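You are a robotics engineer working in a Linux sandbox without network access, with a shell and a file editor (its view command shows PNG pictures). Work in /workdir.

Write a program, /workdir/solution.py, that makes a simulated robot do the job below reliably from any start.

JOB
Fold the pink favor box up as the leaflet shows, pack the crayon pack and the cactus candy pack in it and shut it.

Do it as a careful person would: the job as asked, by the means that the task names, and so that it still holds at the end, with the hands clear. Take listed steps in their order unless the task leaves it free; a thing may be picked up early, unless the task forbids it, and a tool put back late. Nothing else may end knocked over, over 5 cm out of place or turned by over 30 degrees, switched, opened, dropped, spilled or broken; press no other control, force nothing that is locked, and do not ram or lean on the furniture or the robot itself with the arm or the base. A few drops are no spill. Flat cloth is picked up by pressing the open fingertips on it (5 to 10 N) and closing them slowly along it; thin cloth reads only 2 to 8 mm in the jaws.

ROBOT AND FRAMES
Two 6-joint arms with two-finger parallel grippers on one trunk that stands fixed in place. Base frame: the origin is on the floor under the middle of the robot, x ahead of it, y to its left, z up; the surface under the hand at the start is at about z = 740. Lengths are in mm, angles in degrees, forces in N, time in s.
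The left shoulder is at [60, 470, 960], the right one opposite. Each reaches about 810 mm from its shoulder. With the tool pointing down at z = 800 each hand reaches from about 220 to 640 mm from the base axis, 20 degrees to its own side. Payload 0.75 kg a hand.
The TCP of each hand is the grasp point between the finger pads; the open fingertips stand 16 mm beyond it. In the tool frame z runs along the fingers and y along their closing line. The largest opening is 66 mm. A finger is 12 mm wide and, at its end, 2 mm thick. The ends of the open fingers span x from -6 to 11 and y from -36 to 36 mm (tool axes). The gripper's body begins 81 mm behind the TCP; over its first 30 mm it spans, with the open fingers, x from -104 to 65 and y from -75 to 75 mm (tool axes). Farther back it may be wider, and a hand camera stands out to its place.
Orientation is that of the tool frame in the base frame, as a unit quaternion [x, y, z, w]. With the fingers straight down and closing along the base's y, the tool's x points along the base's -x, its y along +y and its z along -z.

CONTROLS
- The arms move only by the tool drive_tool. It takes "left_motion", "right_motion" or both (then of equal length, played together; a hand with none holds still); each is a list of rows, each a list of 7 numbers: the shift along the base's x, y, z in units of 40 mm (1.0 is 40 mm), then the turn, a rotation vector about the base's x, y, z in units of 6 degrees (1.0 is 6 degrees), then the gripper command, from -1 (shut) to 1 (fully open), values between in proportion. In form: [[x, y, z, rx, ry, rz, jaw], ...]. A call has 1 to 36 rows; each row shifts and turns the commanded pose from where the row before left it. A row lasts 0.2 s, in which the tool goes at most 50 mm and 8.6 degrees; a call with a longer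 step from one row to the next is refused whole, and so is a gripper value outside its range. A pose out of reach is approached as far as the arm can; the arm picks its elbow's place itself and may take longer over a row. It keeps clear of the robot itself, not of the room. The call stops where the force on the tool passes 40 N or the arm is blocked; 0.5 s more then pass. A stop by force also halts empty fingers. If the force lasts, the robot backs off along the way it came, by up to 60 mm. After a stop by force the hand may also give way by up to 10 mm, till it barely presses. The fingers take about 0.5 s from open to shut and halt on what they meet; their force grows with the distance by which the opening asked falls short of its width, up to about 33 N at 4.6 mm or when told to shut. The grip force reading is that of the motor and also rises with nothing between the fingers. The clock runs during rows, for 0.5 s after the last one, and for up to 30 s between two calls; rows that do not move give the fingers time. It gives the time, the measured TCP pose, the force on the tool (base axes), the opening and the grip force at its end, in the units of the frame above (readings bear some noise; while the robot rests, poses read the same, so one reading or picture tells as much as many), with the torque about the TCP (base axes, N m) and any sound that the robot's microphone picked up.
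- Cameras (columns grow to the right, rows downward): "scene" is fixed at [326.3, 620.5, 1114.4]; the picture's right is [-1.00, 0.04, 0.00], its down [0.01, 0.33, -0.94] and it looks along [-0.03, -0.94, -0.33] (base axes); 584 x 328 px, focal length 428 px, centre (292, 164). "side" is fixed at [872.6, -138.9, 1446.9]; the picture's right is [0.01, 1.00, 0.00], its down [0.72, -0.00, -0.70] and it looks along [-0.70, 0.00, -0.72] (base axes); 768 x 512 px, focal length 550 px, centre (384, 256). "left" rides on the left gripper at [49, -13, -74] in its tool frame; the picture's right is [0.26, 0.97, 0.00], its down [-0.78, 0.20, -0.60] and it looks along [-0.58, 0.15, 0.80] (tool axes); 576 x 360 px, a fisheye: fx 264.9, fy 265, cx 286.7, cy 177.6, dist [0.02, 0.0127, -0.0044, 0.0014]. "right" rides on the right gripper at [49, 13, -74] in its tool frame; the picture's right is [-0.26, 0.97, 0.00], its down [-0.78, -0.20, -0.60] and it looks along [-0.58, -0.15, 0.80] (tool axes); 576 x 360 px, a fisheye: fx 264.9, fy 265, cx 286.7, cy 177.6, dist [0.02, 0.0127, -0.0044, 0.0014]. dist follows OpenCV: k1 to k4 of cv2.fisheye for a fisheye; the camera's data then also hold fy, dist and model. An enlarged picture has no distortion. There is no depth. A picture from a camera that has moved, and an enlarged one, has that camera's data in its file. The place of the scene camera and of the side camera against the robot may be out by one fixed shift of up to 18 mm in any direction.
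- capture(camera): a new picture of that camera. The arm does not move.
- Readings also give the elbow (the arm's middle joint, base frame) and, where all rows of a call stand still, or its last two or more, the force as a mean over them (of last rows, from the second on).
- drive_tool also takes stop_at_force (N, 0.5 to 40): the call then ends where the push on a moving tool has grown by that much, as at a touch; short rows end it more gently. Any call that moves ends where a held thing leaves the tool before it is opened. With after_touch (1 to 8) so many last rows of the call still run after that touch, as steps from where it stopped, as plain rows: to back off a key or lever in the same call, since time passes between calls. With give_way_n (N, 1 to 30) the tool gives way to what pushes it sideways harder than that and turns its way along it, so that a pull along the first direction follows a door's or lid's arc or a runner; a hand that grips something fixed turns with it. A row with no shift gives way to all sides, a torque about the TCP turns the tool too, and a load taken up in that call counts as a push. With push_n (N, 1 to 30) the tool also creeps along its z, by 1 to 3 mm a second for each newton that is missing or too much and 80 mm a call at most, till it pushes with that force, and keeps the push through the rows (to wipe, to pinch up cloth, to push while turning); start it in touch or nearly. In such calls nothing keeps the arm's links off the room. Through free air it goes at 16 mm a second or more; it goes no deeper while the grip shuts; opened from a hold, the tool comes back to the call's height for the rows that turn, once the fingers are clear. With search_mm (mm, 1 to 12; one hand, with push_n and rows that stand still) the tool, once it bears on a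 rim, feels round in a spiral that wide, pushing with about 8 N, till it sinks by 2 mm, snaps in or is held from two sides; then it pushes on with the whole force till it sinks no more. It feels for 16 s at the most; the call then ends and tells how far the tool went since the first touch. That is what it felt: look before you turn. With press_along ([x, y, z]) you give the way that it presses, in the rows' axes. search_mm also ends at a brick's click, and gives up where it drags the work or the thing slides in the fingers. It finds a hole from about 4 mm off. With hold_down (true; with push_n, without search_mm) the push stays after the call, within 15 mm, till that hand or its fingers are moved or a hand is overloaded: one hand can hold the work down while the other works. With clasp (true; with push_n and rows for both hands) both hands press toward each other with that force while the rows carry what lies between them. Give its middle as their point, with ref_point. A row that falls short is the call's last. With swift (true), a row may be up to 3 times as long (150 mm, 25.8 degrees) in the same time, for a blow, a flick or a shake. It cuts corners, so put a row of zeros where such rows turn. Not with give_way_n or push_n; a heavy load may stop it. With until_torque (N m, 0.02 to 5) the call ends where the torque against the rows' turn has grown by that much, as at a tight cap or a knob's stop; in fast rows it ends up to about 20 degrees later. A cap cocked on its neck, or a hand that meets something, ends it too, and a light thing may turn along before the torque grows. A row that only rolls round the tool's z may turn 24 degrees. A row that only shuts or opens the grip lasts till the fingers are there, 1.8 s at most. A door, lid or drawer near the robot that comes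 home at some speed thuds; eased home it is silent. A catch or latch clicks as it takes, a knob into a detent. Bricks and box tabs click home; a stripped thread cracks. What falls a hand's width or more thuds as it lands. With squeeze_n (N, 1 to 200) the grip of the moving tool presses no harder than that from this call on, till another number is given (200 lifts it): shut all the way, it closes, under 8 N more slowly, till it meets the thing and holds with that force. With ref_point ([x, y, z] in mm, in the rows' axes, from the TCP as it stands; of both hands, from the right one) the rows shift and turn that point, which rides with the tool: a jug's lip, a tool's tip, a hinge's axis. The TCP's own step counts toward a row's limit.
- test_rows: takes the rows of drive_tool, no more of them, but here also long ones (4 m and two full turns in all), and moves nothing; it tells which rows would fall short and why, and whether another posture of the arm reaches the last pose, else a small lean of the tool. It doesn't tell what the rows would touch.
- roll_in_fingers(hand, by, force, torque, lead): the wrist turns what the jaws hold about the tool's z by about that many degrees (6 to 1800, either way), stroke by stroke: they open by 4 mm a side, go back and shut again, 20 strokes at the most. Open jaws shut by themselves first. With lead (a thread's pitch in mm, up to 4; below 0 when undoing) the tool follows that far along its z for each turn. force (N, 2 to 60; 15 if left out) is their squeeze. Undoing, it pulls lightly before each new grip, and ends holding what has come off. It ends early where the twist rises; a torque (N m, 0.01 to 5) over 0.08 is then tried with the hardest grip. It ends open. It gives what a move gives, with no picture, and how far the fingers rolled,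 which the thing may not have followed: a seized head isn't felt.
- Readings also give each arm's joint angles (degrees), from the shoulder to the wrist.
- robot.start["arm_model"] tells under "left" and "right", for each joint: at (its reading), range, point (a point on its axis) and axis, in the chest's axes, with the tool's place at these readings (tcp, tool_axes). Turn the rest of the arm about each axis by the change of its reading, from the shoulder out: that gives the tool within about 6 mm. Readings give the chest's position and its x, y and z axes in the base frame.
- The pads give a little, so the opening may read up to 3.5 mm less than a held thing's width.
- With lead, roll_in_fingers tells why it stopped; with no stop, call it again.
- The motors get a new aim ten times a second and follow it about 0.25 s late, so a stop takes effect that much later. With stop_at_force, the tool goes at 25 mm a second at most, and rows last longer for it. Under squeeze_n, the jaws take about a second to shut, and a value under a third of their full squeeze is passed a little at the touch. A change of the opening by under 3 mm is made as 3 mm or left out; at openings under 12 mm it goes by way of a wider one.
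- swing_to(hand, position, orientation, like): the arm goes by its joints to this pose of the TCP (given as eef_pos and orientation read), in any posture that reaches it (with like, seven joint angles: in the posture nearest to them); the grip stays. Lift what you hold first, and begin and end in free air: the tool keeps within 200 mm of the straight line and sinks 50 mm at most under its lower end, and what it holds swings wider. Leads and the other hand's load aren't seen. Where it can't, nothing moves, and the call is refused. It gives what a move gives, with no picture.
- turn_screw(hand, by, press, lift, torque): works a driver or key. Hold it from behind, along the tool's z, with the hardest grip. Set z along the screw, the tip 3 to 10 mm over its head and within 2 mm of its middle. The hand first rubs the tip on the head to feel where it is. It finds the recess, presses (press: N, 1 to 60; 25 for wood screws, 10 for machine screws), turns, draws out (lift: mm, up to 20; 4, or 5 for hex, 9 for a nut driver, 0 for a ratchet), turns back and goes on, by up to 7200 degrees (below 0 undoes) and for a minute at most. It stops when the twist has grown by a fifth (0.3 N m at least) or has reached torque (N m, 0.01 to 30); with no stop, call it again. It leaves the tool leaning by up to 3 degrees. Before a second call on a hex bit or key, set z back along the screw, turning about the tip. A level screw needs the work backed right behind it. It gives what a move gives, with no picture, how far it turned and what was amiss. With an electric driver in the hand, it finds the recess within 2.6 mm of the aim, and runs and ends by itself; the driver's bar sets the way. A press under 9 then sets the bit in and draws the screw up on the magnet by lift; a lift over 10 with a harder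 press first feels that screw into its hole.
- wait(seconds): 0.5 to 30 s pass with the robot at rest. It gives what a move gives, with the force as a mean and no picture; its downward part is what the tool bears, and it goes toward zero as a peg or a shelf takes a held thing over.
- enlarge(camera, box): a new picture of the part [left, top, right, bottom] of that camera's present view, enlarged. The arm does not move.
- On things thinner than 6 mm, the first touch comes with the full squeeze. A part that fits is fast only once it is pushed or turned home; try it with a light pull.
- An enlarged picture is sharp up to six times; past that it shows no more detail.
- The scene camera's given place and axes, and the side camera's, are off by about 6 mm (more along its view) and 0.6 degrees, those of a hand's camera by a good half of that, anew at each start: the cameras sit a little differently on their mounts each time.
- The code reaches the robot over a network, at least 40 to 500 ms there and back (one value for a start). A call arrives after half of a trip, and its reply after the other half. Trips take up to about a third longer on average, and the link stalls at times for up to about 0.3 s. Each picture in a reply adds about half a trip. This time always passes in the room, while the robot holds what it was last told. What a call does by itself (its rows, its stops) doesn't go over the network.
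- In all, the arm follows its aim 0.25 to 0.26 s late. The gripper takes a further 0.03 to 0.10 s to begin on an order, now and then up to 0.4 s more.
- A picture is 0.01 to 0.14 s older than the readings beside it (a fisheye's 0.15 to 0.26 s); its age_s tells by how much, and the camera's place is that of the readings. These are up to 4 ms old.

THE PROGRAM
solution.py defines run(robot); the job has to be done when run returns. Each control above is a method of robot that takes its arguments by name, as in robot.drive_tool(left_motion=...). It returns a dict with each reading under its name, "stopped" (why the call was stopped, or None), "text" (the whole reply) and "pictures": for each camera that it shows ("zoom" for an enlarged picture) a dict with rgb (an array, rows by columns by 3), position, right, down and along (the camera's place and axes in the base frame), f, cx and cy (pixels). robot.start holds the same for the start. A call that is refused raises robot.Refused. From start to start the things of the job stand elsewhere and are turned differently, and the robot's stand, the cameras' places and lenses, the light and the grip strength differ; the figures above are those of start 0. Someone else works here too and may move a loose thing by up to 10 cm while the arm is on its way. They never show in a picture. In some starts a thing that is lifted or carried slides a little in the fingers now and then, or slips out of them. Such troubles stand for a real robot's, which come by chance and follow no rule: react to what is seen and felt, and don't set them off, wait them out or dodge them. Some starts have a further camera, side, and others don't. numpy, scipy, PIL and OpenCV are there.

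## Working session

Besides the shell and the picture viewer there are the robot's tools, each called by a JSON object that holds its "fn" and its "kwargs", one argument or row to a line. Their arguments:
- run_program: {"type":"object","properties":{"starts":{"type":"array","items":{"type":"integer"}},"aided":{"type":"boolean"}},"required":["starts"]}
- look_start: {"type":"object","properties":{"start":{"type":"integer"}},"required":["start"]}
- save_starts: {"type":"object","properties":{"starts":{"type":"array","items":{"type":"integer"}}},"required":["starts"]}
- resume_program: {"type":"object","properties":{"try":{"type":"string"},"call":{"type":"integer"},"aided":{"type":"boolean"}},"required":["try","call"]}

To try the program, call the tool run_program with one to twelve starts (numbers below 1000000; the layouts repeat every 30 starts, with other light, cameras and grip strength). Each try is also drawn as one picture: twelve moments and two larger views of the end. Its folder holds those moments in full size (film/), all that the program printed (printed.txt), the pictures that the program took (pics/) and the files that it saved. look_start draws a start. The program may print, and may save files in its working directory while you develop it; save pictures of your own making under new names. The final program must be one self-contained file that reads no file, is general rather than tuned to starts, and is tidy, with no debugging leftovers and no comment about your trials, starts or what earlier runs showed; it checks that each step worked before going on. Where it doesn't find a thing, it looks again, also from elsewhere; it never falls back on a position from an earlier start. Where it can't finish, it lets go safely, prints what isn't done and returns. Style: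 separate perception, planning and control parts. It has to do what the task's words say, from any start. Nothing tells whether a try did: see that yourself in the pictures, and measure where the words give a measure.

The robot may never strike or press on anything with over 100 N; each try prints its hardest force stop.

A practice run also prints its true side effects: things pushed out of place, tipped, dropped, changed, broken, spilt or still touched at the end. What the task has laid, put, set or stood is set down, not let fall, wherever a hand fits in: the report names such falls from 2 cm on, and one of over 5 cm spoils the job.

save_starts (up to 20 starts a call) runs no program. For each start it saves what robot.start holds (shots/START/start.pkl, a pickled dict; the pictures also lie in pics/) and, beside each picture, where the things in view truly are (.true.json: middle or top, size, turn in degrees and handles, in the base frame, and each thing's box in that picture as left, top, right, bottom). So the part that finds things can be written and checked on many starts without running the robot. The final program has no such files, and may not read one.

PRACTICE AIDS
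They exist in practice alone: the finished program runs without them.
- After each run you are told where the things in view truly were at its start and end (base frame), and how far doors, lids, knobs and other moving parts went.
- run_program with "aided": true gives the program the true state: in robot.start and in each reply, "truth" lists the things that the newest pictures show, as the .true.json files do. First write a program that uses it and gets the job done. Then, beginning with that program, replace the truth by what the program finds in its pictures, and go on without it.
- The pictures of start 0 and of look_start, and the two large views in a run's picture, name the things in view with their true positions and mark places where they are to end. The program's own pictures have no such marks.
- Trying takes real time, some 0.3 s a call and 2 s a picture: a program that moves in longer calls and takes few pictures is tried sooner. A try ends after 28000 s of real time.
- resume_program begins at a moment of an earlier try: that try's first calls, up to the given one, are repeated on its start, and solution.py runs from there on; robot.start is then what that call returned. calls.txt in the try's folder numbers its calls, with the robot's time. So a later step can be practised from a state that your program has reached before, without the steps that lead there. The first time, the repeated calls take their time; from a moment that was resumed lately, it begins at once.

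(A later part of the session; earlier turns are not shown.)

{"fn": "run_program", "kwargs": {
  "starts": [2415,2424,2400,2402,2405,2406],
  "aided": true
}}

```text
start 2415: the program ran to its end; ended at 699 s after 350 calls; force stops 0; side effects: none; picture: runs/101_start2415/film.png
truly, at the start (base frame, mm): pink favor box middle [387.0, 31.0, 741.0], turned -64.0 degrees; crayon pack middle [362.0, 348.0, 749.0], turned 52.0 degrees; pink favor box inside top [391.0, 33.0, 743.0], turned -64.0 degrees; cactus candy pack middle [468.0, -226.0, 750.0], turned 151.0 degrees; pink favor box left inner wall middle [311.0, 191.0, 741.0], turned to 0.0 degrees (shut 90.0, open 0.0); pink favor box left wall top middle [324.0, 163.0, 741.0], turned to 0.0 degrees (shut 90.0, open 0.0); pink favor box left outer wall middle [337.0, 135.0, 741.0], turned to -0.0 degrees (shut 90.0, open 0.0); pink favor box left back ear middle [414.0, 165.0, 741.0], turned to 0.0 degrees (shut 90.0, open 0.0); pink favor box right front ear middle [360.0, -104.0, 741.0], turned to -0.0 degrees (shut 90.0, open 0.0); pink favor box left front ear middle [265.0, 94.0, 741.0], turned to -0.0 degrees (shut 90.0, open 0.0); pink favor box left lid wing middle [496.0, 191.0, 741.0], turned to 0.0 degrees (shut 90.0, open 0.0); pink favor box right outer wall middle [437.0, -74.0, 741.0], turned to -0.0 degrees (shut 90.0, open 0.0); pink favor box front wall middle [312.0, -5.0, 741.0], turned to 0.0 degrees (shut 90.0, open 0.0); pink favor box right wall top middle [451.0, -102.0, 741.0], turned to 0.0 degrees (shut 90.0, open 0.0); pink favor box right inner wall middle [464.0, -129.0, 741.0], turned to 0.0 degrees (shut 90.0, open 0.0); pink favor box back wall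 middle [463.0, 67.0, 741.0], turned to -0.0 degrees (shut 90.0, open 0.0)
truly, at the end (base frame, mm): pink favor box middle [370.0, 26.0, 741.0], turned -87.0 degrees; crayon pack middle [485.0, 399.0, 749.0], turned 31.0 degrees; pink favor box inside top [374.0, 27.0, 743.0], turned -87.0 degrees; cactus candy pack middle [507.0, -374.0, 750.0], turned 152.0 degrees; pink favor box left lid wing middle [423.0, 126.0, 853.0], turned to 0.1 degrees (shut 90.0, open 0.0); pink favor box right lid wing middle [432.0, -68.0, 853.0], turned to 0.8 degrees (shut 90.0, open 0.0); pink favor box left wall top middle [365.0, 112.0, 796.0], turned to 92.1 degrees (shut 90.0, open 0.0); pink favor box right wall top middle [374.0, -59.0, 796.0], turned to 93.0 degrees (shut 90.0, open 0.0); pink favor box left outer wall middle [365.0, 115.0, 769.0], turned to 89.5 degrees (shut 90.0, open 0.0); pink favor box right outer wall middle [374.0, -62.0, 769.0], turned to 89.5 degrees (shut 90.0, open 0.0); pink favor box left front ear middle [334.0, 110.0, 768.0], turned to 89.5 degrees (shut 90.0, open 0.0); pink favor box left inner wall middle [366.0, 108.0, 769.0], turned to 87.1 degrees (shut 90.0, open 0.0); pink favor box right front ear middle [342.0, -60.0, 768.0], turned to 89.5 degrees (shut 90.0, open 0.0); pink favor box right inner wall middle [374.0, -55.0, 769.0], turned to 86.2 degrees (shut 90.0, open 0.0); pink favor box left back ear middle [397.0, 113.0, 768.0], turned to 89.5 degrees (shut 90.0, open 0.0); pink favor box right back ear middle [406.0, -57.0, 768.0], turned to 89.5 degrees (shut 90.0, open 0.0)
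truly, parts that move: pink favor box left inner wall turns from 90 (shut) to 0 (open) degrees: 0 at the start, 0 to 110.2 on the way, 87.1 at the end; pink favor box left wall top turns from 90 (shut) to 0 (open) degrees: 0 at the start, 0 to 98.2 on the way, 92.1 at the end; pink favor box left outer wall turns from 90 (shut) to 0 (open) degrees: -0 at the start, -0 to 90.5 on the way, 89.5 at the end; pink favor box left back ear turns from 90 (shut) to 0 (open) degrees: 0 at the start, 0 to 172 on the way, 89.5 at the end; pink favor box right front ear turns from 90 (shut) to 0 (open) degrees: -0 at the start, -33.8 to 172 on the way, 89.5 at the end; pink favor box left front ear turns from 90 (shut) to 0 (open) degrees: -0 at the start, -33.8 to 172 on the way, 89.5 at the end; pink favor box left lid wing turns from 90 (shut) to 0 (open) degrees: 0 at the start, 0 to 0.2 on the way, 0.1 at the end; pink favor box right outer wall turns from 90 (shut) to 0 (open) degrees: -0 at the start, -0 to 90.8 on the way, 89.5 at the end
8 lock_side the left wall has not locked
9 lock_side the right wall has not locked

start 2424: the program ran to its end; ended at 711 s after 324 calls; force stops 0; side effects: favor box is still touched; favor box left inner is still touched; picture: runs/101_start2424/film.png
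truly, at the start (base frame, mm): pink favor box middle [339.0, -63.0, 741.0], turned -66.0 degrees; crayon pack middle [383.0, 140.0, 749.0], turned 19.0 degrees; pink favor box inside top [343.0, -61.0, 743.0], turned -66.0 degrees; cactus candy pack middle [452.0, -317.0, 750.0], turned 180.0 degrees; pink favor box right inner wall middle [411.0, -225.0, 741.0], turned to 0.0 degrees (shut 90.0, open 0.0); pink favor box right wall top middle [399.0, -197.0, 741.0], turned to 0.0 degrees (shut 90.0, open 0.0); pink favor box left outer wall middle [293.0, 43.0, 741.0], turned to -0.0 degrees (shut 90.0, open 0.0); pink favor box left wall top middle [280.0, 71.0, 741.0], turned to 0.0 degrees (shut 90.0, open 0.0); pink favor box right outer wall middle [386.0, -169.0, 741.0], turned to -0.0 degrees (shut 90.0, open 0.0); pink favor box left inner wall middle [268.0, 99.0, 741.0], turned to 0.0 degrees (shut 90.0, open 0.0); pink favor box left back ear middle [371.0, 71.0, 741.0], turned to 0.0 degrees (shut 90.0, open 0.0); pink favor box left front ear middle [219.0, 4.0, 741.0], turned to -0.0 degrees (shut 90.0, open 0.0); pink favor box right back ear middle [459.0, -130.0, 741.0], turned to 0.0 degrees (shut 90.0, open 0.0); pink favor box right front ear middle [308.0, -197.0, 741.0], turned to -0.0 degrees (shut 90.0, open 0.0); favor box leaflet middle [721.0, -155.0, 873.0], turned -95.0 degrees; pink favor box back wall middle [416.0, -29.0, 741.0], turned to -0.0 degrees (shut 90.0, open 0.0)
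truly, at the end (base frame, mm): pink favor box middle [292.0, -30.0, 741.0], turned -142.0 degrees; crayon pack middle [504.0, 380.0, 749.0], turned 30.0 degrees; pink favor box inside top [295.0, -33.0, 743.0], turned -142.0 degrees; cactus candy pack middle [498.0, -391.0, 750.0], turned 149.0 degrees; pink favor box front wall middle [254.0, 19.0, 768.0], turned to 77.6 degrees (shut 90.0, open 0.0); pink favor box left front ear middle [335.0, 52.0, 772.0], turned to 92.3 degrees (shut 90.0, open 0.0); pink favor box left outer wall middle [381.0, 40.0, 755.0], turned to 28.9 degrees (shut 90.0, open 0.0); pink favor box right lid wing middle [303.0, -199.0, 815.0], turned to 16.5 degrees (shut 90.0, open 0.0); pink favor box right front ear middle [203.0, -52.0, 772.0], turned to 92.3 degrees (shut 90.0, open 0.0); pink favor box back wall middle [341.0, -91.0, 759.0], turned to 38.5 degrees (shut 90.0, open 0.0); pink favor box left back ear middle [397.0, -26.0, 777.0], turned to 90.5 degrees (shut 90.0, open 0.0); pink favor box right back ear middle [268.0, -127.0, 777.0], turned to 103.5 degrees (shut 90.0, open 0.0); pink favor box left wall top middle [399.0, 55.0, 772.0], turned to 62.9 degrees (shut 90.0, open 0.0); pink favor box left inner wall middle [397.0, 53.0, 802.0], turned to 4.2 degrees (shut 90.0, open 0.0); pink favor box right inner wall middle [153.0, -139.0, 742.0], turned to -0.0 degrees (shut 90.0, open 0.0); pink favor box right wall top middle [177.0, -121.0, 742.0], turned to 0.1 degrees (shut 90.0, open 0.0)
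truly, parts that move: pink favor box right inner wall turns from 90 (shut) to 0 (open) degrees: 0 at the start, 0 to 0 on the way, -0 at the end; pink favor box right wall top turns from 90 (shut) to 0 (open) degrees: 0 at the start, 0 to 0.1 on the way, 0.1 at the end; pink favor box left outer wall turns from 90 (shut) to 0 (open) degrees: -0 at the start, -0 to 90.5 on the way, 28.9 at the end; pink favor box left wall top turns from 90 (shut) to 0 (open) degrees: 0 at the start, 0 to 89.2 on the way, 62.9 at the end; pink favor box right outer wall turns from 90 (shut) to 0 (open) degrees: -0 at the start, -0 to 5.7 on the way, -0 at the end; pink favor box left inner wall turns from 90 (shut) to 0 (open) degrees: 0 at the start, 0 to 9.2 on the way, 4.2 at the end; pink favor box left back ear turns from 90 (shut) to 0 (open) degrees: 0 at the start, 0 to 172 on the way, 90.5 at the end; pink favor box left front ear turns from 90 (shut) to 0 (open) degrees: -0 at the start, -30.7 to 172 on the way, 92.3 at the end
8 lock_side the left wall has not locked
8 lock_side right hand out of reach, approached as far as the arm can in
8 lock_side right hand out of reach, approached as far as the arm can in
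8 lock_side right hand out of reach, approached as far as the arm can in

start 2400: the program ran to its end; ended at 606 s after 298 calls; force stops 0; side effects: none; picture: runs/101_start2400/film.png
truly, at the start (base frame, mm): pink favor box middle [247.0, -71.0, 741.0], turned -92.0 degrees; crayon pack middle [419.0, 97.0, 749.0], turned 40.0 degrees; pink favor box inside top [251.0, -72.0, 743.0], turned -92.0 degrees; cactus candy pack middle [391.0, -376.0, 750.0], turned -105.0 degrees; pink favor box right lid wing middle [411.0, -174.0, 741.0], turned to 0.0 degrees (shut 90.0, open 0.0); pink favor box right back ear middle [326.0, -184.0, 741.0], turned to 0.0 degrees (shut 90.0, open 0.0); pink favor box right inner wall middle [241.0, -248.0, 741.0], turned to 0.0 degrees (shut 90.0, open 0.0); pink favor box right wall top middle [242.0, -218.0, 741.0], turned to 0.0 degrees (shut 90.0, open 0.0); pink favor box right outer wall middle [243.0, -187.0, 741.0], turned to -0.0 degrees (shut 90.0, open 0.0); pink favor box left back ear middle [333.0, 36.0, 741.0], turned to 0.0 degrees (shut 90.0, open 0.0); pink favor box left outer wall middle [250.0, 45.0, 741.0], turned to -0.0 degrees (shut 90.0, open 0.0); pink favor box left wall top middle [251.0, 75.0, 741.0], turned to 0.0 degrees (shut 90.0, open 0.0); pink favor box back wall middle [331.0, -74.0, 741.0], turned to -0.0 degrees (shut 90.0, open 0.0); favor box leaflet middle [664.0, -147.0, 873.0], turned -99.0 degrees; pink favor box left inner wall middle [252.0, 106.0, 741.0], turned to 0.0 degrees (shut 90.0, open 0.0); pink favor box lid middle [413.0, -77.0, 741.0], turned to -0.0 degrees (shut 90.0, open 0.0)
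truly, at the end (base frame, mm): pink favor box middle [381.0, 30.0, 742.0], turned -91.0 degrees; crayon pack middle [497.0, 387.0, 749.0], turned 30.0 degrees; pink favor box inside top [385.0, 30.0, 743.0], turned -91.0 degrees; cactus candy pack middle [391.0, -376.0, 750.0], turned -105.0 degrees; pink favor box right lid wing middle [436.0, -68.0, 853.0], turned to 7.9 degrees (shut 90.0, open 0.0); pink favor box left lid wing middle [442.0, 126.0, 853.0], turned to 0.1 degrees (shut 90.0, open 0.0); pink favor box right wall top middle [380.0, -55.0, 796.0], turned to 95.1 degrees (shut 90.0, open 0.0); pink favor box left wall top middle [383.0, 115.0, 796.0], turned to 91.8 degrees (shut 90.0, open 0.0); pink favor box right outer wall middle [380.0, -59.0, 769.0], turned to 89.5 degrees (shut 90.0, open 0.0); pink favor box right inner wall middle [380.0, -52.0, 769.0], turned to 85.4 degrees (shut 90.0, open 0.0); pink favor box right front ear middle [348.0, -55.0, 768.0], turned to 89.5 degrees (shut 90.0, open 0.0); pink favor box left outer wall middle [383.0, 119.0, 769.0], turned to 89.5 degrees (shut 90.0, open 0.0); pink favor box right back ear middle [412.0, -56.0, 768.0], turned to 89.5 degrees (shut 90.0, open 0.0); pink favor box left front ear middle [351.0, 116.0, 768.0], turned to 89.5 degrees (shut 90.0, open 0.0); pink favor box left inner wall middle [383.0, 111.0, 769.0], turned to 87.4 degrees (shut 90.0, open 0.0); pink favor box left back ear middle [415.0, 115.0, 768.0], turned to 89.5 degrees (shut 90.0, open 0.0)
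truly, parts that move: pink favor box right lid wing turns from 90 (shut) to 0 (open) degrees: 0 at the start, 0 to 49 on the way, 7.9 at the end; pink favor box right back ear turns from 90 (shut) to 0 (open) degrees: 0 at the start, 0 to 172 on the way, 89.5 at the end; pink favor box right inner wall turns from 90 (shut) to 0 (open) degrees: 0 at the start, 0 to 110 on the way, 85.4 at the end; pink favor box right wall top turns from 90 (shut) to 0 (open) degrees: 0 at the start, 0 to 98.4 on the way, 95.1 at the end; pink favor box right outer wall turns from 90 (shut) to 0 (open) degrees: -0 at the start, -0 to 90.7 on the way, 89.5 at the end; pink favor box left back ear turns from 90 (shut) to 0 (open) degrees: 0 at the start, 0 to 172 on the way, 89.5 at the end; pink favor box left outer wall turns from 90 (shut) to 0 (open) degrees: -0 at the start, -0 to 90.6 on the way, 89.5 at the end; pink favor box left wall top turns from 90 (shut) to 0 (open) degrees: 0 at the start, 0 to 97.9 on the way, 91.8 at the end
9 lock_side the right wall has not locked

start 2402: the program ran to its end; ended at 612 s after 360 calls; force stops 0; side effects: none; picture: runs/101_start2402/film.png
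truly, at the start (base frame, mm): pink favor box middle [374.0, -34.0, 741.0], turned -56.0 degrees; crayon pack middle [342.0, 319.0, 749.0], turned 99.0 degrees; pink favor box inside top [377.0, -32.0, 743.0], turned -56.0 degrees; cactus candy pack middle [313.0, -283.0, 750.0], turned 107.0 degrees; pink favor box left back ear middle [382.0, 103.0, 741.0], turned to 0.0 degrees (shut 90.0, open 0.0); pink favor box left lid wing middle [459.0, 140.0, 741.0], turned to 0.0 degrees (shut 90.0, open 0.0); pink favor box left wall top middle [292.0, 88.0, 741.0], turned to 0.0 degrees (shut 90.0, open 0.0); pink favor box left outer wall middle [310.0, 62.0, 741.0], turned to -0.0 degrees (shut 90.0, open 0.0); pink favor box left inner wall middle [275.0, 113.0, 741.0], turned to 0.0 degrees (shut 90.0, open 0.0); pink favor box back wall middle [444.0, 13.0, 741.0], turned to -0.0 degrees (shut 90.0, open 0.0); pink favor box lid middle [512.0, 58.0, 741.0], turned to -0.0 degrees (shut 90.0, open 0.0); pink favor box tuck flap middle [578.0, 102.0, 741.0], turned to -0.0 degrees (shut 90.0, open 0.0); pink favor box left front ear middle [244.0, 11.0, 741.0], turned to -0.0 degrees (shut 90.0, open 0.0); pink favor box front wall middle [305.0, -81.0, 741.0], turned to 0.0 degrees (shut 90.0, open 0.0); pink favor box right lid wing middle [567.0, -21.0, 741.0], turned to 0.0 degrees (shut 90.0, open 0.0); pink favor box right front ear middle [367.0, -171.0, 741.0], turned to -0.0 degrees (shut 90.0, open 0.0)
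truly, at the end (base frame, mm): pink favor box middle [375.0, 33.0, 741.0], turned -90.0 degrees; crayon pack middle [504.0, 390.0, 749.0], turned 30.0 degrees; pink favor box inside top [379.0, 33.0, 743.0], turned -90.0 degrees; cactus candy pack middle [507.0, -379.0, 750.0], turned 150.0 degrees; pink favor box right lid wing middle [434.0, -63.0, 853.0], turned to 4.0 degrees (shut 90.0, open 0.0); pink favor box left lid wing middle [434.0, 131.0, 853.0], turned to 0.1 degrees (shut 90.0, open 0.0); pink favor box right wall top middle [376.0, -52.0, 796.0], turned to 93.7 degrees (shut 90.0, open 0.0); pink favor box left wall top middle [375.0, 119.0, 796.0], turned to 91.9 degrees (shut 90.0, open 0.0); pink favor box right outer wall middle [376.0, -55.0, 769.0], turned to 89.5 degrees (shut 90.0, open 0.0); pink favor box left outer wall middle [375.0, 122.0, 769.0], turned to 89.5 degrees (shut 90.0, open 0.0); pink favor box right front ear middle [344.0, -52.0, 768.0], turned to 89.5 degrees (shut 90.0, open 0.0); pink favor box right inner wall middle [376.0, -48.0, 769.0], turned to 85.6 degrees (shut 90.0, open 0.0); pink favor box left front ear middle [343.0, 118.0, 768.0], turned to 89.5 degrees (shut 90.0, open 0.0); pink favor box right back ear middle [408.0, -51.0, 768.0], turned to 89.6 degrees (shut 90.0, open 0.0); pink favor box left inner wall middle [375.0, 115.0, 769.0], turned to 87.3 degrees (shut 90.0, open 0.0); pink favor box left back ear middle [407.0, 119.0, 768.0], turned to 89.5 degrees (shut 90.0, open 0.0)
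truly, parts that move: pink favor box left back ear turns from 90 (shut) to 0 (open) degrees: 0 at the start, 0 to 172 on the way, 89.5 at the end; pink favor box left lid wing turns from 90 (shut) to 0 (open) degrees: 0 at the start, 0 to 0.1 on the way, 0.1 at the end; pink favor box left wall top turns from 90 (shut) to 0 (open) degrees: 0 at the start, 0 to 98.1 on the way, 91.9 at the end; pink favor box left outer wall turns from 90 (shut) to 0 (open) degrees: -0 at the start, -0 to 90.5 on the way, 89.5 at the end; pink favor box left inner wall turns from 90 (shut) to 0 (open) degrees: 0 at the start, 0 to 109.7 on the way, 87.3 at the end; pink favor box back wall turns from 90 (shut) to 0 (open) degrees: -0 at the start, -0 to 94.4 on the way, 89.2 at the end; pink favor box lid turns from 90 (shut) to 0 (open) degrees: -0 at the start, -1.3 to 7.5 on the way, -1.1 at the end; pink favor box tuck flap turns from 90 (shut) to 0 (open) degrees: -0 at the start, -0 to 0.1 on the way, 0.1 at the end
8 lock_side the left wall has not locked
9 lock_side the right wall has not locked

start 2405: the program ran to its end; ended at 584 s after 299 calls; force stops 0; side effects: none; picture: runs/101_start2405/film.png
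truly, at the start (base frame, mm): pink favor box middle [315.0, -23.0, 741.0], turned -70.0 degrees; crayon pack middle [329.0, 336.0, 749.0], turned 74.0 degrees; pink favor box inside top [319.0, -21.0, 743.0], turned -70.0 degrees; cactus candy pack middle [297.0, -321.0, 750.0], turned 70.0 degrees; pink favor box left back ear middle [355.0, 109.0, 741.0], turned to 0.0 degrees (shut 90.0, open 0.0); pink favor box left wall top middle [265.0, 115.0, 741.0], turned to 0.0 degrees (shut 90.0, open 0.0); pink favor box left outer wall middle [275.0, 86.0, 741.0], turned to -0.0 degrees (shut 90.0, open 0.0); pink favor box left inner wall middle [254.0, 144.0, 741.0], turned to 0.0 degrees (shut 90.0, open 0.0); pink favor box left lid wing middle [439.0, 126.0, 741.0], turned to 0.0 degrees (shut 90.0, open 0.0); pink favor box back wall middle [394.0, 6.0, 741.0], turned to -0.0 degrees (shut 90.0, open 0.0); pink favor box right inner wall middle [376.0, -189.0, 741.0], turned to 0.0 degrees (shut 90.0, open 0.0); pink favor box left front ear middle [200.0, 52.0, 741.0], turned to -0.0 degrees (shut 90.0, open 0.0); pink favor box right wall top middle [366.0, -161.0, 741.0], turned to 0.0 degrees (shut 90.0, open 0.0); pink favor box lid middle [471.0, 35.0, 741.0], turned to -0.0 degrees (shut 90.0, open 0.0); pink favor box right outer wall middle [355.0, -132.0, 741.0], turned to -0.0 degrees (shut 90.0, open 0.0); pink favor box right back ear middle [430.0, -97.0, 741.0], turned to 0.0 degrees (shut 90.0, open 0.0)
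truly, at the end (base frame, mm): pink favor box middle [376.0, -8.0, 741.0], turned -90.0 degrees; crayon pack middle [498.0, 389.0, 749.0], turned 30.0 degrees; pink favor box inside top [380.0, -8.0, 743.0], turned -90.0 degrees; cactus candy pack middle [505.0, -383.0, 750.0], turned -30.0 degrees; pink favor box left wall top middle [375.0, 77.0, 797.0], turned to 77.7 degrees (shut 90.0, open 0.0); pink favor box left lid wing middle [445.0, 90.0, 852.0], turned to 0.1 degrees (shut 90.0, open 0.0); pink favor box left inner wall middle [375.0, 74.0, 771.0], turned to 101.4 degrees (shut 90.0, open 0.0); pink favor box left outer wall middle [375.0, 81.0, 769.0], turned to 89.6 degrees (shut 90.0, open 0.0); pink favor box left back ear middle [410.0, 77.0, 771.0], turned to 89.6 degrees (shut 90.0, open 0.0); pink favor box left front ear middle [343.0, 77.0, 768.0], turned to 89.5 degrees (shut 90.0, open 0.0); pink favor box right lid wing middle [440.0, -104.0, 853.0], turned to 17.8 degrees (shut 90.0, open 0.0); pink favor box right inner wall middle [376.0, -185.0, 742.0], turned to -0.0 degrees (shut 90.0, open 0.0); pink favor box lid middle [445.0, -7.0, 851.0], turned to -0.0 degrees (shut 90.0, open 0.0); pink favor box right wall top middle [376.0, -155.0, 742.0], turned to 0.1 degrees (shut 90.0, open 0.0); pink favor box front wall middle [319.0, -8.0, 769.0], turned to 89.2 degrees (shut 90.0, open 0.0); pink favor box right outer wall middle [376.0, -124.0, 742.0], turned to 0.2 degrees (shut 90.0, open 0.0)
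truly, parts that move: pink favor box left back ear turns from 90 (shut) to 0 (open) degrees: 0 at the start, 0 to 172 on the way, 89.6 at the end; pink favor box left wall top turns from 90 (shut) to 0 (open) degrees: 0 at the start, 0 to 98.1 on the way, 77.7 at the end; pink favor box left outer wall turns from 90 (shut) to 0 (open) degrees: -0 at the start, -0 to 90.5 on the way, 89.6 at the end; pink favor box left inner wall turns from 90 (shut) to 0 (open) degrees: 0 at the start, 0 to 111.6 on the way, 101.4 at the end; pink favor box left lid wing turns from 90 (shut) to 0 (open) degrees: 0 at the start, 0 to 0.1 on the way, 0.1 at the end; pink favor box back wall turns from 90 (shut) to 0 (open) degrees: -0 at the start, -0 to 91.5 on the way, 83 at the end; pink favor box right inner wall turns from 90 (shut) to 0 (open) degrees: 0 at the start, 0 to 0 on the way, -0 at the end; pink favor box left front ear turns from 90 (shut) to 0 (open) degrees: -0 at the start, -48.9 to 172 on the way, 89.5 at the end
8 lock_side the left wall has not locked
8 lock_side the left wall has not locked
8 lock_side the left wall has not locked
8 lock_side the left wall has not locked

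start 2406: the program ran to its end; ended at 635 s after 300 calls; force stops 0; side effects: favor box is still touched; favor box lid is still touched; favor box right back ear is still touched; favor box left inner is still touched; picture: runs/101_start2406/film.png
truly, at the start (base frame, mm): pink favor box middle [281.0, -145.0, 741.0], turned -76.0 degrees; crayon pack middle [309.0, 192.0, 749.0], turned 128.0 degrees; pink favor box inside top [285.0, -144.0, 743.0], turned -76.0 degrees; cactus candy pack middle [394.0, -356.0, 750.0], turned -167.0 degrees; pink favor box left back ear middle [335.0, -19.0, 741.0], turned to 0.0 degrees (shut 90.0, open 0.0); pink favor box left lid wing middle [421.0, -11.0, 741.0], turned to 0.0 degrees (shut 90.0, open 0.0); pink favor box left wall top middle [246.0, -2.0, 741.0], turned to 0.0 degrees (shut 90.0, open 0.0); pink favor box left inner wall middle [239.0, 27.0, 741.0], turned to 0.0 degrees (shut 90.0, open 0.0); pink favor box left outer wall middle [254.0, -32.0, 741.0], turned to -0.0 degrees (shut 90.0, open 0.0); pink favor box right inner wall middle [323.0, -317.0, 741.0], turned to 0.0 degrees (shut 90.0, open 0.0); pink favor box back wall middle [363.0, -125.0, 741.0], turned to -0.0 degrees (shut 90.0, open 0.0); pink favor box right wall top middle [316.0, -288.0, 741.0], turned to 0.0 degrees (shut 90.0, open 0.0); pink favor box lid middle [443.0, -105.0, 741.0], turned to -0.0 degrees (shut 90.0, open 0.0); pink favor box right outer wall middle [309.0, -258.0, 741.0], turned to -0.0 degrees (shut 90.0, open 0.0); pink favor box right back ear middle [388.0, -232.0, 741.0], turned to 0.0 degrees (shut 90.0, open 0.0); pink favor box left front ear middle [175.0, -58.0, 741.0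], turned to -0.0 degrees (shut 90.0, open 0.0)
truly, at the end (base frame, mm): pink favor box middle [300.0, 26.0, 741.0], turned -146.0 degrees; crayon pack middle [498.0, 392.0, 749.0], turned -149.0 degrees; pink favor box inside top [302.0, 23.0, 743.0], turned -146.0 degrees; cactus candy pack middle [394.0, -356.0, 750.0], turned -167.0 degrees; pink favor box right back ear middle [265.0, -62.0, 777.0], turned to 104.4 degrees (shut 90.0, open 0.0); pink favor box front wall middle [265.0, 77.0, 768.0], turned to 80.2 degrees (shut 90.0, open 0.0); pink favor box right lid wing middle [288.0, -126.0, 834.0], turned to 21.8 degrees (shut 90.0, open 0.0); pink favor box left front ear middle [349.0, 104.0, 772.0], turned to 91.8 degrees (shut 90.0, open 0.0); pink favor box back wall middle [341.0, -34.0, 763.0], turned to 52.5 degrees (shut 90.0, open 0.0); pink favor box left outer wall middle [390.0, 88.0, 760.0], turned to 40.8 degrees (shut 90.0, open 0.0); pink favor box right outer wall middle [204.0, -39.0, 742.0], turned to 0.0 degrees (shut 90.0, open 0.0); pink favor box left back ear middle [399.0, 31.0, 777.0], turned to 90.6 degrees (shut 90.0, open 0.0); pink favor box lid middle [370.0, -76.0, 828.0], turned to -0.6 degrees (shut 90.0, open 0.0); pink favor box right front ear middle [210.0, 9.0, 772.0], turned to 92.3 degrees (shut 90.0, open 0.0); pink favor box right wall top middle [179.0, -57.0, 742.0], turned to 0.1 degrees (shut 90.0, open 0.0); pink favor box left wall top middle [407.0, 99.0, 781.0], turned to 58.5 degrees (shut 90.0, open 0.0)
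truly, parts that move: pink favor box left back ear turns from 90 (shut) to 0 (open) degrees: 0 at the start, 0 to 172 on the way, 90.6 at the end; pink favor box left lid wing turns from 90 (shut) to 0 (open) degrees: 0 at the start, 0 to 0.1 on the way, 0.1 at the end; pink favor box left wall top turns from 90 (shut) to 0 (open) degrees: 0 at the start, 0 to 92.7 on the way, 58.5 at the end; pink favor box left inner wall turns from 90 (shut) to 0 (open) degrees: 0 at the start, 0 to 8.7 on the way, 1.4 at the end; pink favor box left outer wall turns from 90 (shut) to 0 (open) degrees: -0 at the start, -0 to 90.5 on the way, 40.8 at the end; pink favor box right inner wall turns from 90 (shut) to 0 (open) degrees: 0 at the start, 0 to 0 on the way, -0 at the end; pink favor box back wall turns from 90 (shut) to 0 (open) degrees: -0 at the start, -0 to 95.5 on the way, 52.5 at the end; pink favor box right wall top turns from 90 (shut) to 0 (open) degrees: 0 at the start, 0 to 0.2 on the way, 0.1 at the end
1 make_room the crayon pack is not in the fingers
8 lock_side the left wall has not locked
8 lock_side right hand out of reach, approached as far as the arm can in
8 lock_side right hand out of reach, approached as far as the arm can in
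```

```bash
cd /workdir && for d in runs/101_*; do echo "--- $d"; sed -n '/^== 8/,$p' $d/log.txt | grep -E "^==|INJECT|SETBACK|!!|END|Error|lock_side\+" | cut -c1-70; done
```

```text
--- runs/101_start2400
== 8 lock_side call 166 t=325 real=500
  INJECT left unlocked
  !! {'heard': 'click, click'}
== 9 lock_side call 225 t=451 real=758
  INJECT right swept
  SETBACK the right wall has not locked
== 9 lock_side call 265 t=537 real=928
  !! {'heard': 'click, click'}
== 10 pack call 298 t=604 real=1044
END t=604 real=1044 
--- runs/101_start2402
== 8 lock_side call 181 t=289 real=462
  INJECT left sprung
  SETBACK the left wall has not locked
== 8 lock_side call 234 t=389 real=647
  !! {'heard': 'click, click'}
== 9 lock_side call 289 t=487 real=842
  INJECT right swept
  SETBACK the right wall has not locked
== 9 lock_side call 327 t=557 real=979
  !! {'heard': 'click, click'}
== 10 pack call 360 t=611 real=1075
END t=611 real=1075 
--- runs/101_start2405
== 8 lock_side call 174 t=323 real=516
  INJECT left unlocked
  SETBACK the left wall has not locked
== 8 lock_side call 229 t=441 real=758
#230 lock_side+6 l -2,86,93 e-2,1,2 | 
#235 lock_side+6 l -1,83,89 e0,-2,-2 | 
  SETBACK the left wall has not locked
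== 8 lock_side call 255 t=493 real=839
#256 lock_side+6 l -1,87,92 e-1,2,1 | 
#261 lock_side+6 l 1,83,90 e1,-2,-1 | 
  SETBACK the left wall has not locked
== 8 lock_side call 281 t=546 real=916
#282 lock_side+6 l -2,87,93 e-2,2,2 | 
#286 lock_side+6 l 1,83,92 e1,-2,0 | 
  SETBACK the left wall has not locked
END t=582 real=970 
--- runs/101_start2406
== 8 lock_side call 180 t=360 real=551
  INJECT left swept
  SETBACK the left wall has not locked
== 8 lock_side call 228 t=472 real=787
  !! {'right hand out of reach, approached as far as the arm can': 'ro
  SETBACK right hand out of reach, approached as far as the arm can in
== 8 lock_side call 267 t=563 real=946
  !! {'right hand out of reach, approached as far as the arm can': 'ro
  !! {'right hand out of reach, approached as far as the arm can': "ro
  !! {'right hand out of reach, approached as far as the arm can': "ro
  SETBACK right hand out of reach, approached as far as the arm can in
END t=634 real=1073 
--- runs/101_start2415
== 8 lock_side call 180 t=335 real=529
  INJECT left sprung
  SETBACK the left wall has not locked
== 8 lock_side call 232 t=454 real=762
  !! {'heard': 'click, click'}
== 9 lock_side call 289 t=572 real=978
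  INJECT right unlocked
  SETBACK the right wall has not locked
== 9 lock_side call 330 t=659 real=1166
#331 lock_side+6 r -2,87,92 e-2,2,1 | 
#336 lock_side+6 r 0,85,91 e0,1,0 | 
  !! {'heard': 'click, click'}
== 10 pack call 350 t=697 real=1229
END t=697 real=1229 
--- runs/101_start2424
== 8 lock_side call 172 t=356 real=528
  INJECT left swept
  SETBACK the left wall has not locked
== 8 lock_side call 223 t=478 real=780
  !! {'right hand out of reach, approached as far as the arm can': 'ro
  SETBACK right hand out of reach, approached as far as the arm can in
== 8 lock_side call 264 t=577 real=939
  !! {'right hand out of reach, approached as far as the arm can': 'ro
  !! {'right hand out of reach, approached as far as the arm can': "ro
  !! {'right hand out of reach, approached as far as the arm can': "ro
  SETBACK right hand out of reach, approached as far as the arm can in
  !! {'right hand out of reach, approached as far as the arm can': "ro
  !! {'right hand out of reach, approached as far as the arm can': "ro
  !! {'right hand out of reach, approached as far as the arm can': "ro
  !! {'right hand out of reach, approached as far as the arm can': "ro
  !! {'right hand out of reach, approached as far as the arm can': "ro
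  !! {'right hand out of reach, approached as far as the arm can': "ro
== 8 lock_side call 311 t=680 real=1141
  !! {'right hand out of reach, approached as far as the arm can': "ro
  !! {'right hand out of reach, approached as far as the arm can': "ro
  !! {'right hand out of reach, approached as far as the arm can': "ro
  !! {'right hand out of reach, approached as far as the arm can': "ro
  SETBACK right hand out of reach, approached as far as the arm can in
END t=711 real=1197 
```

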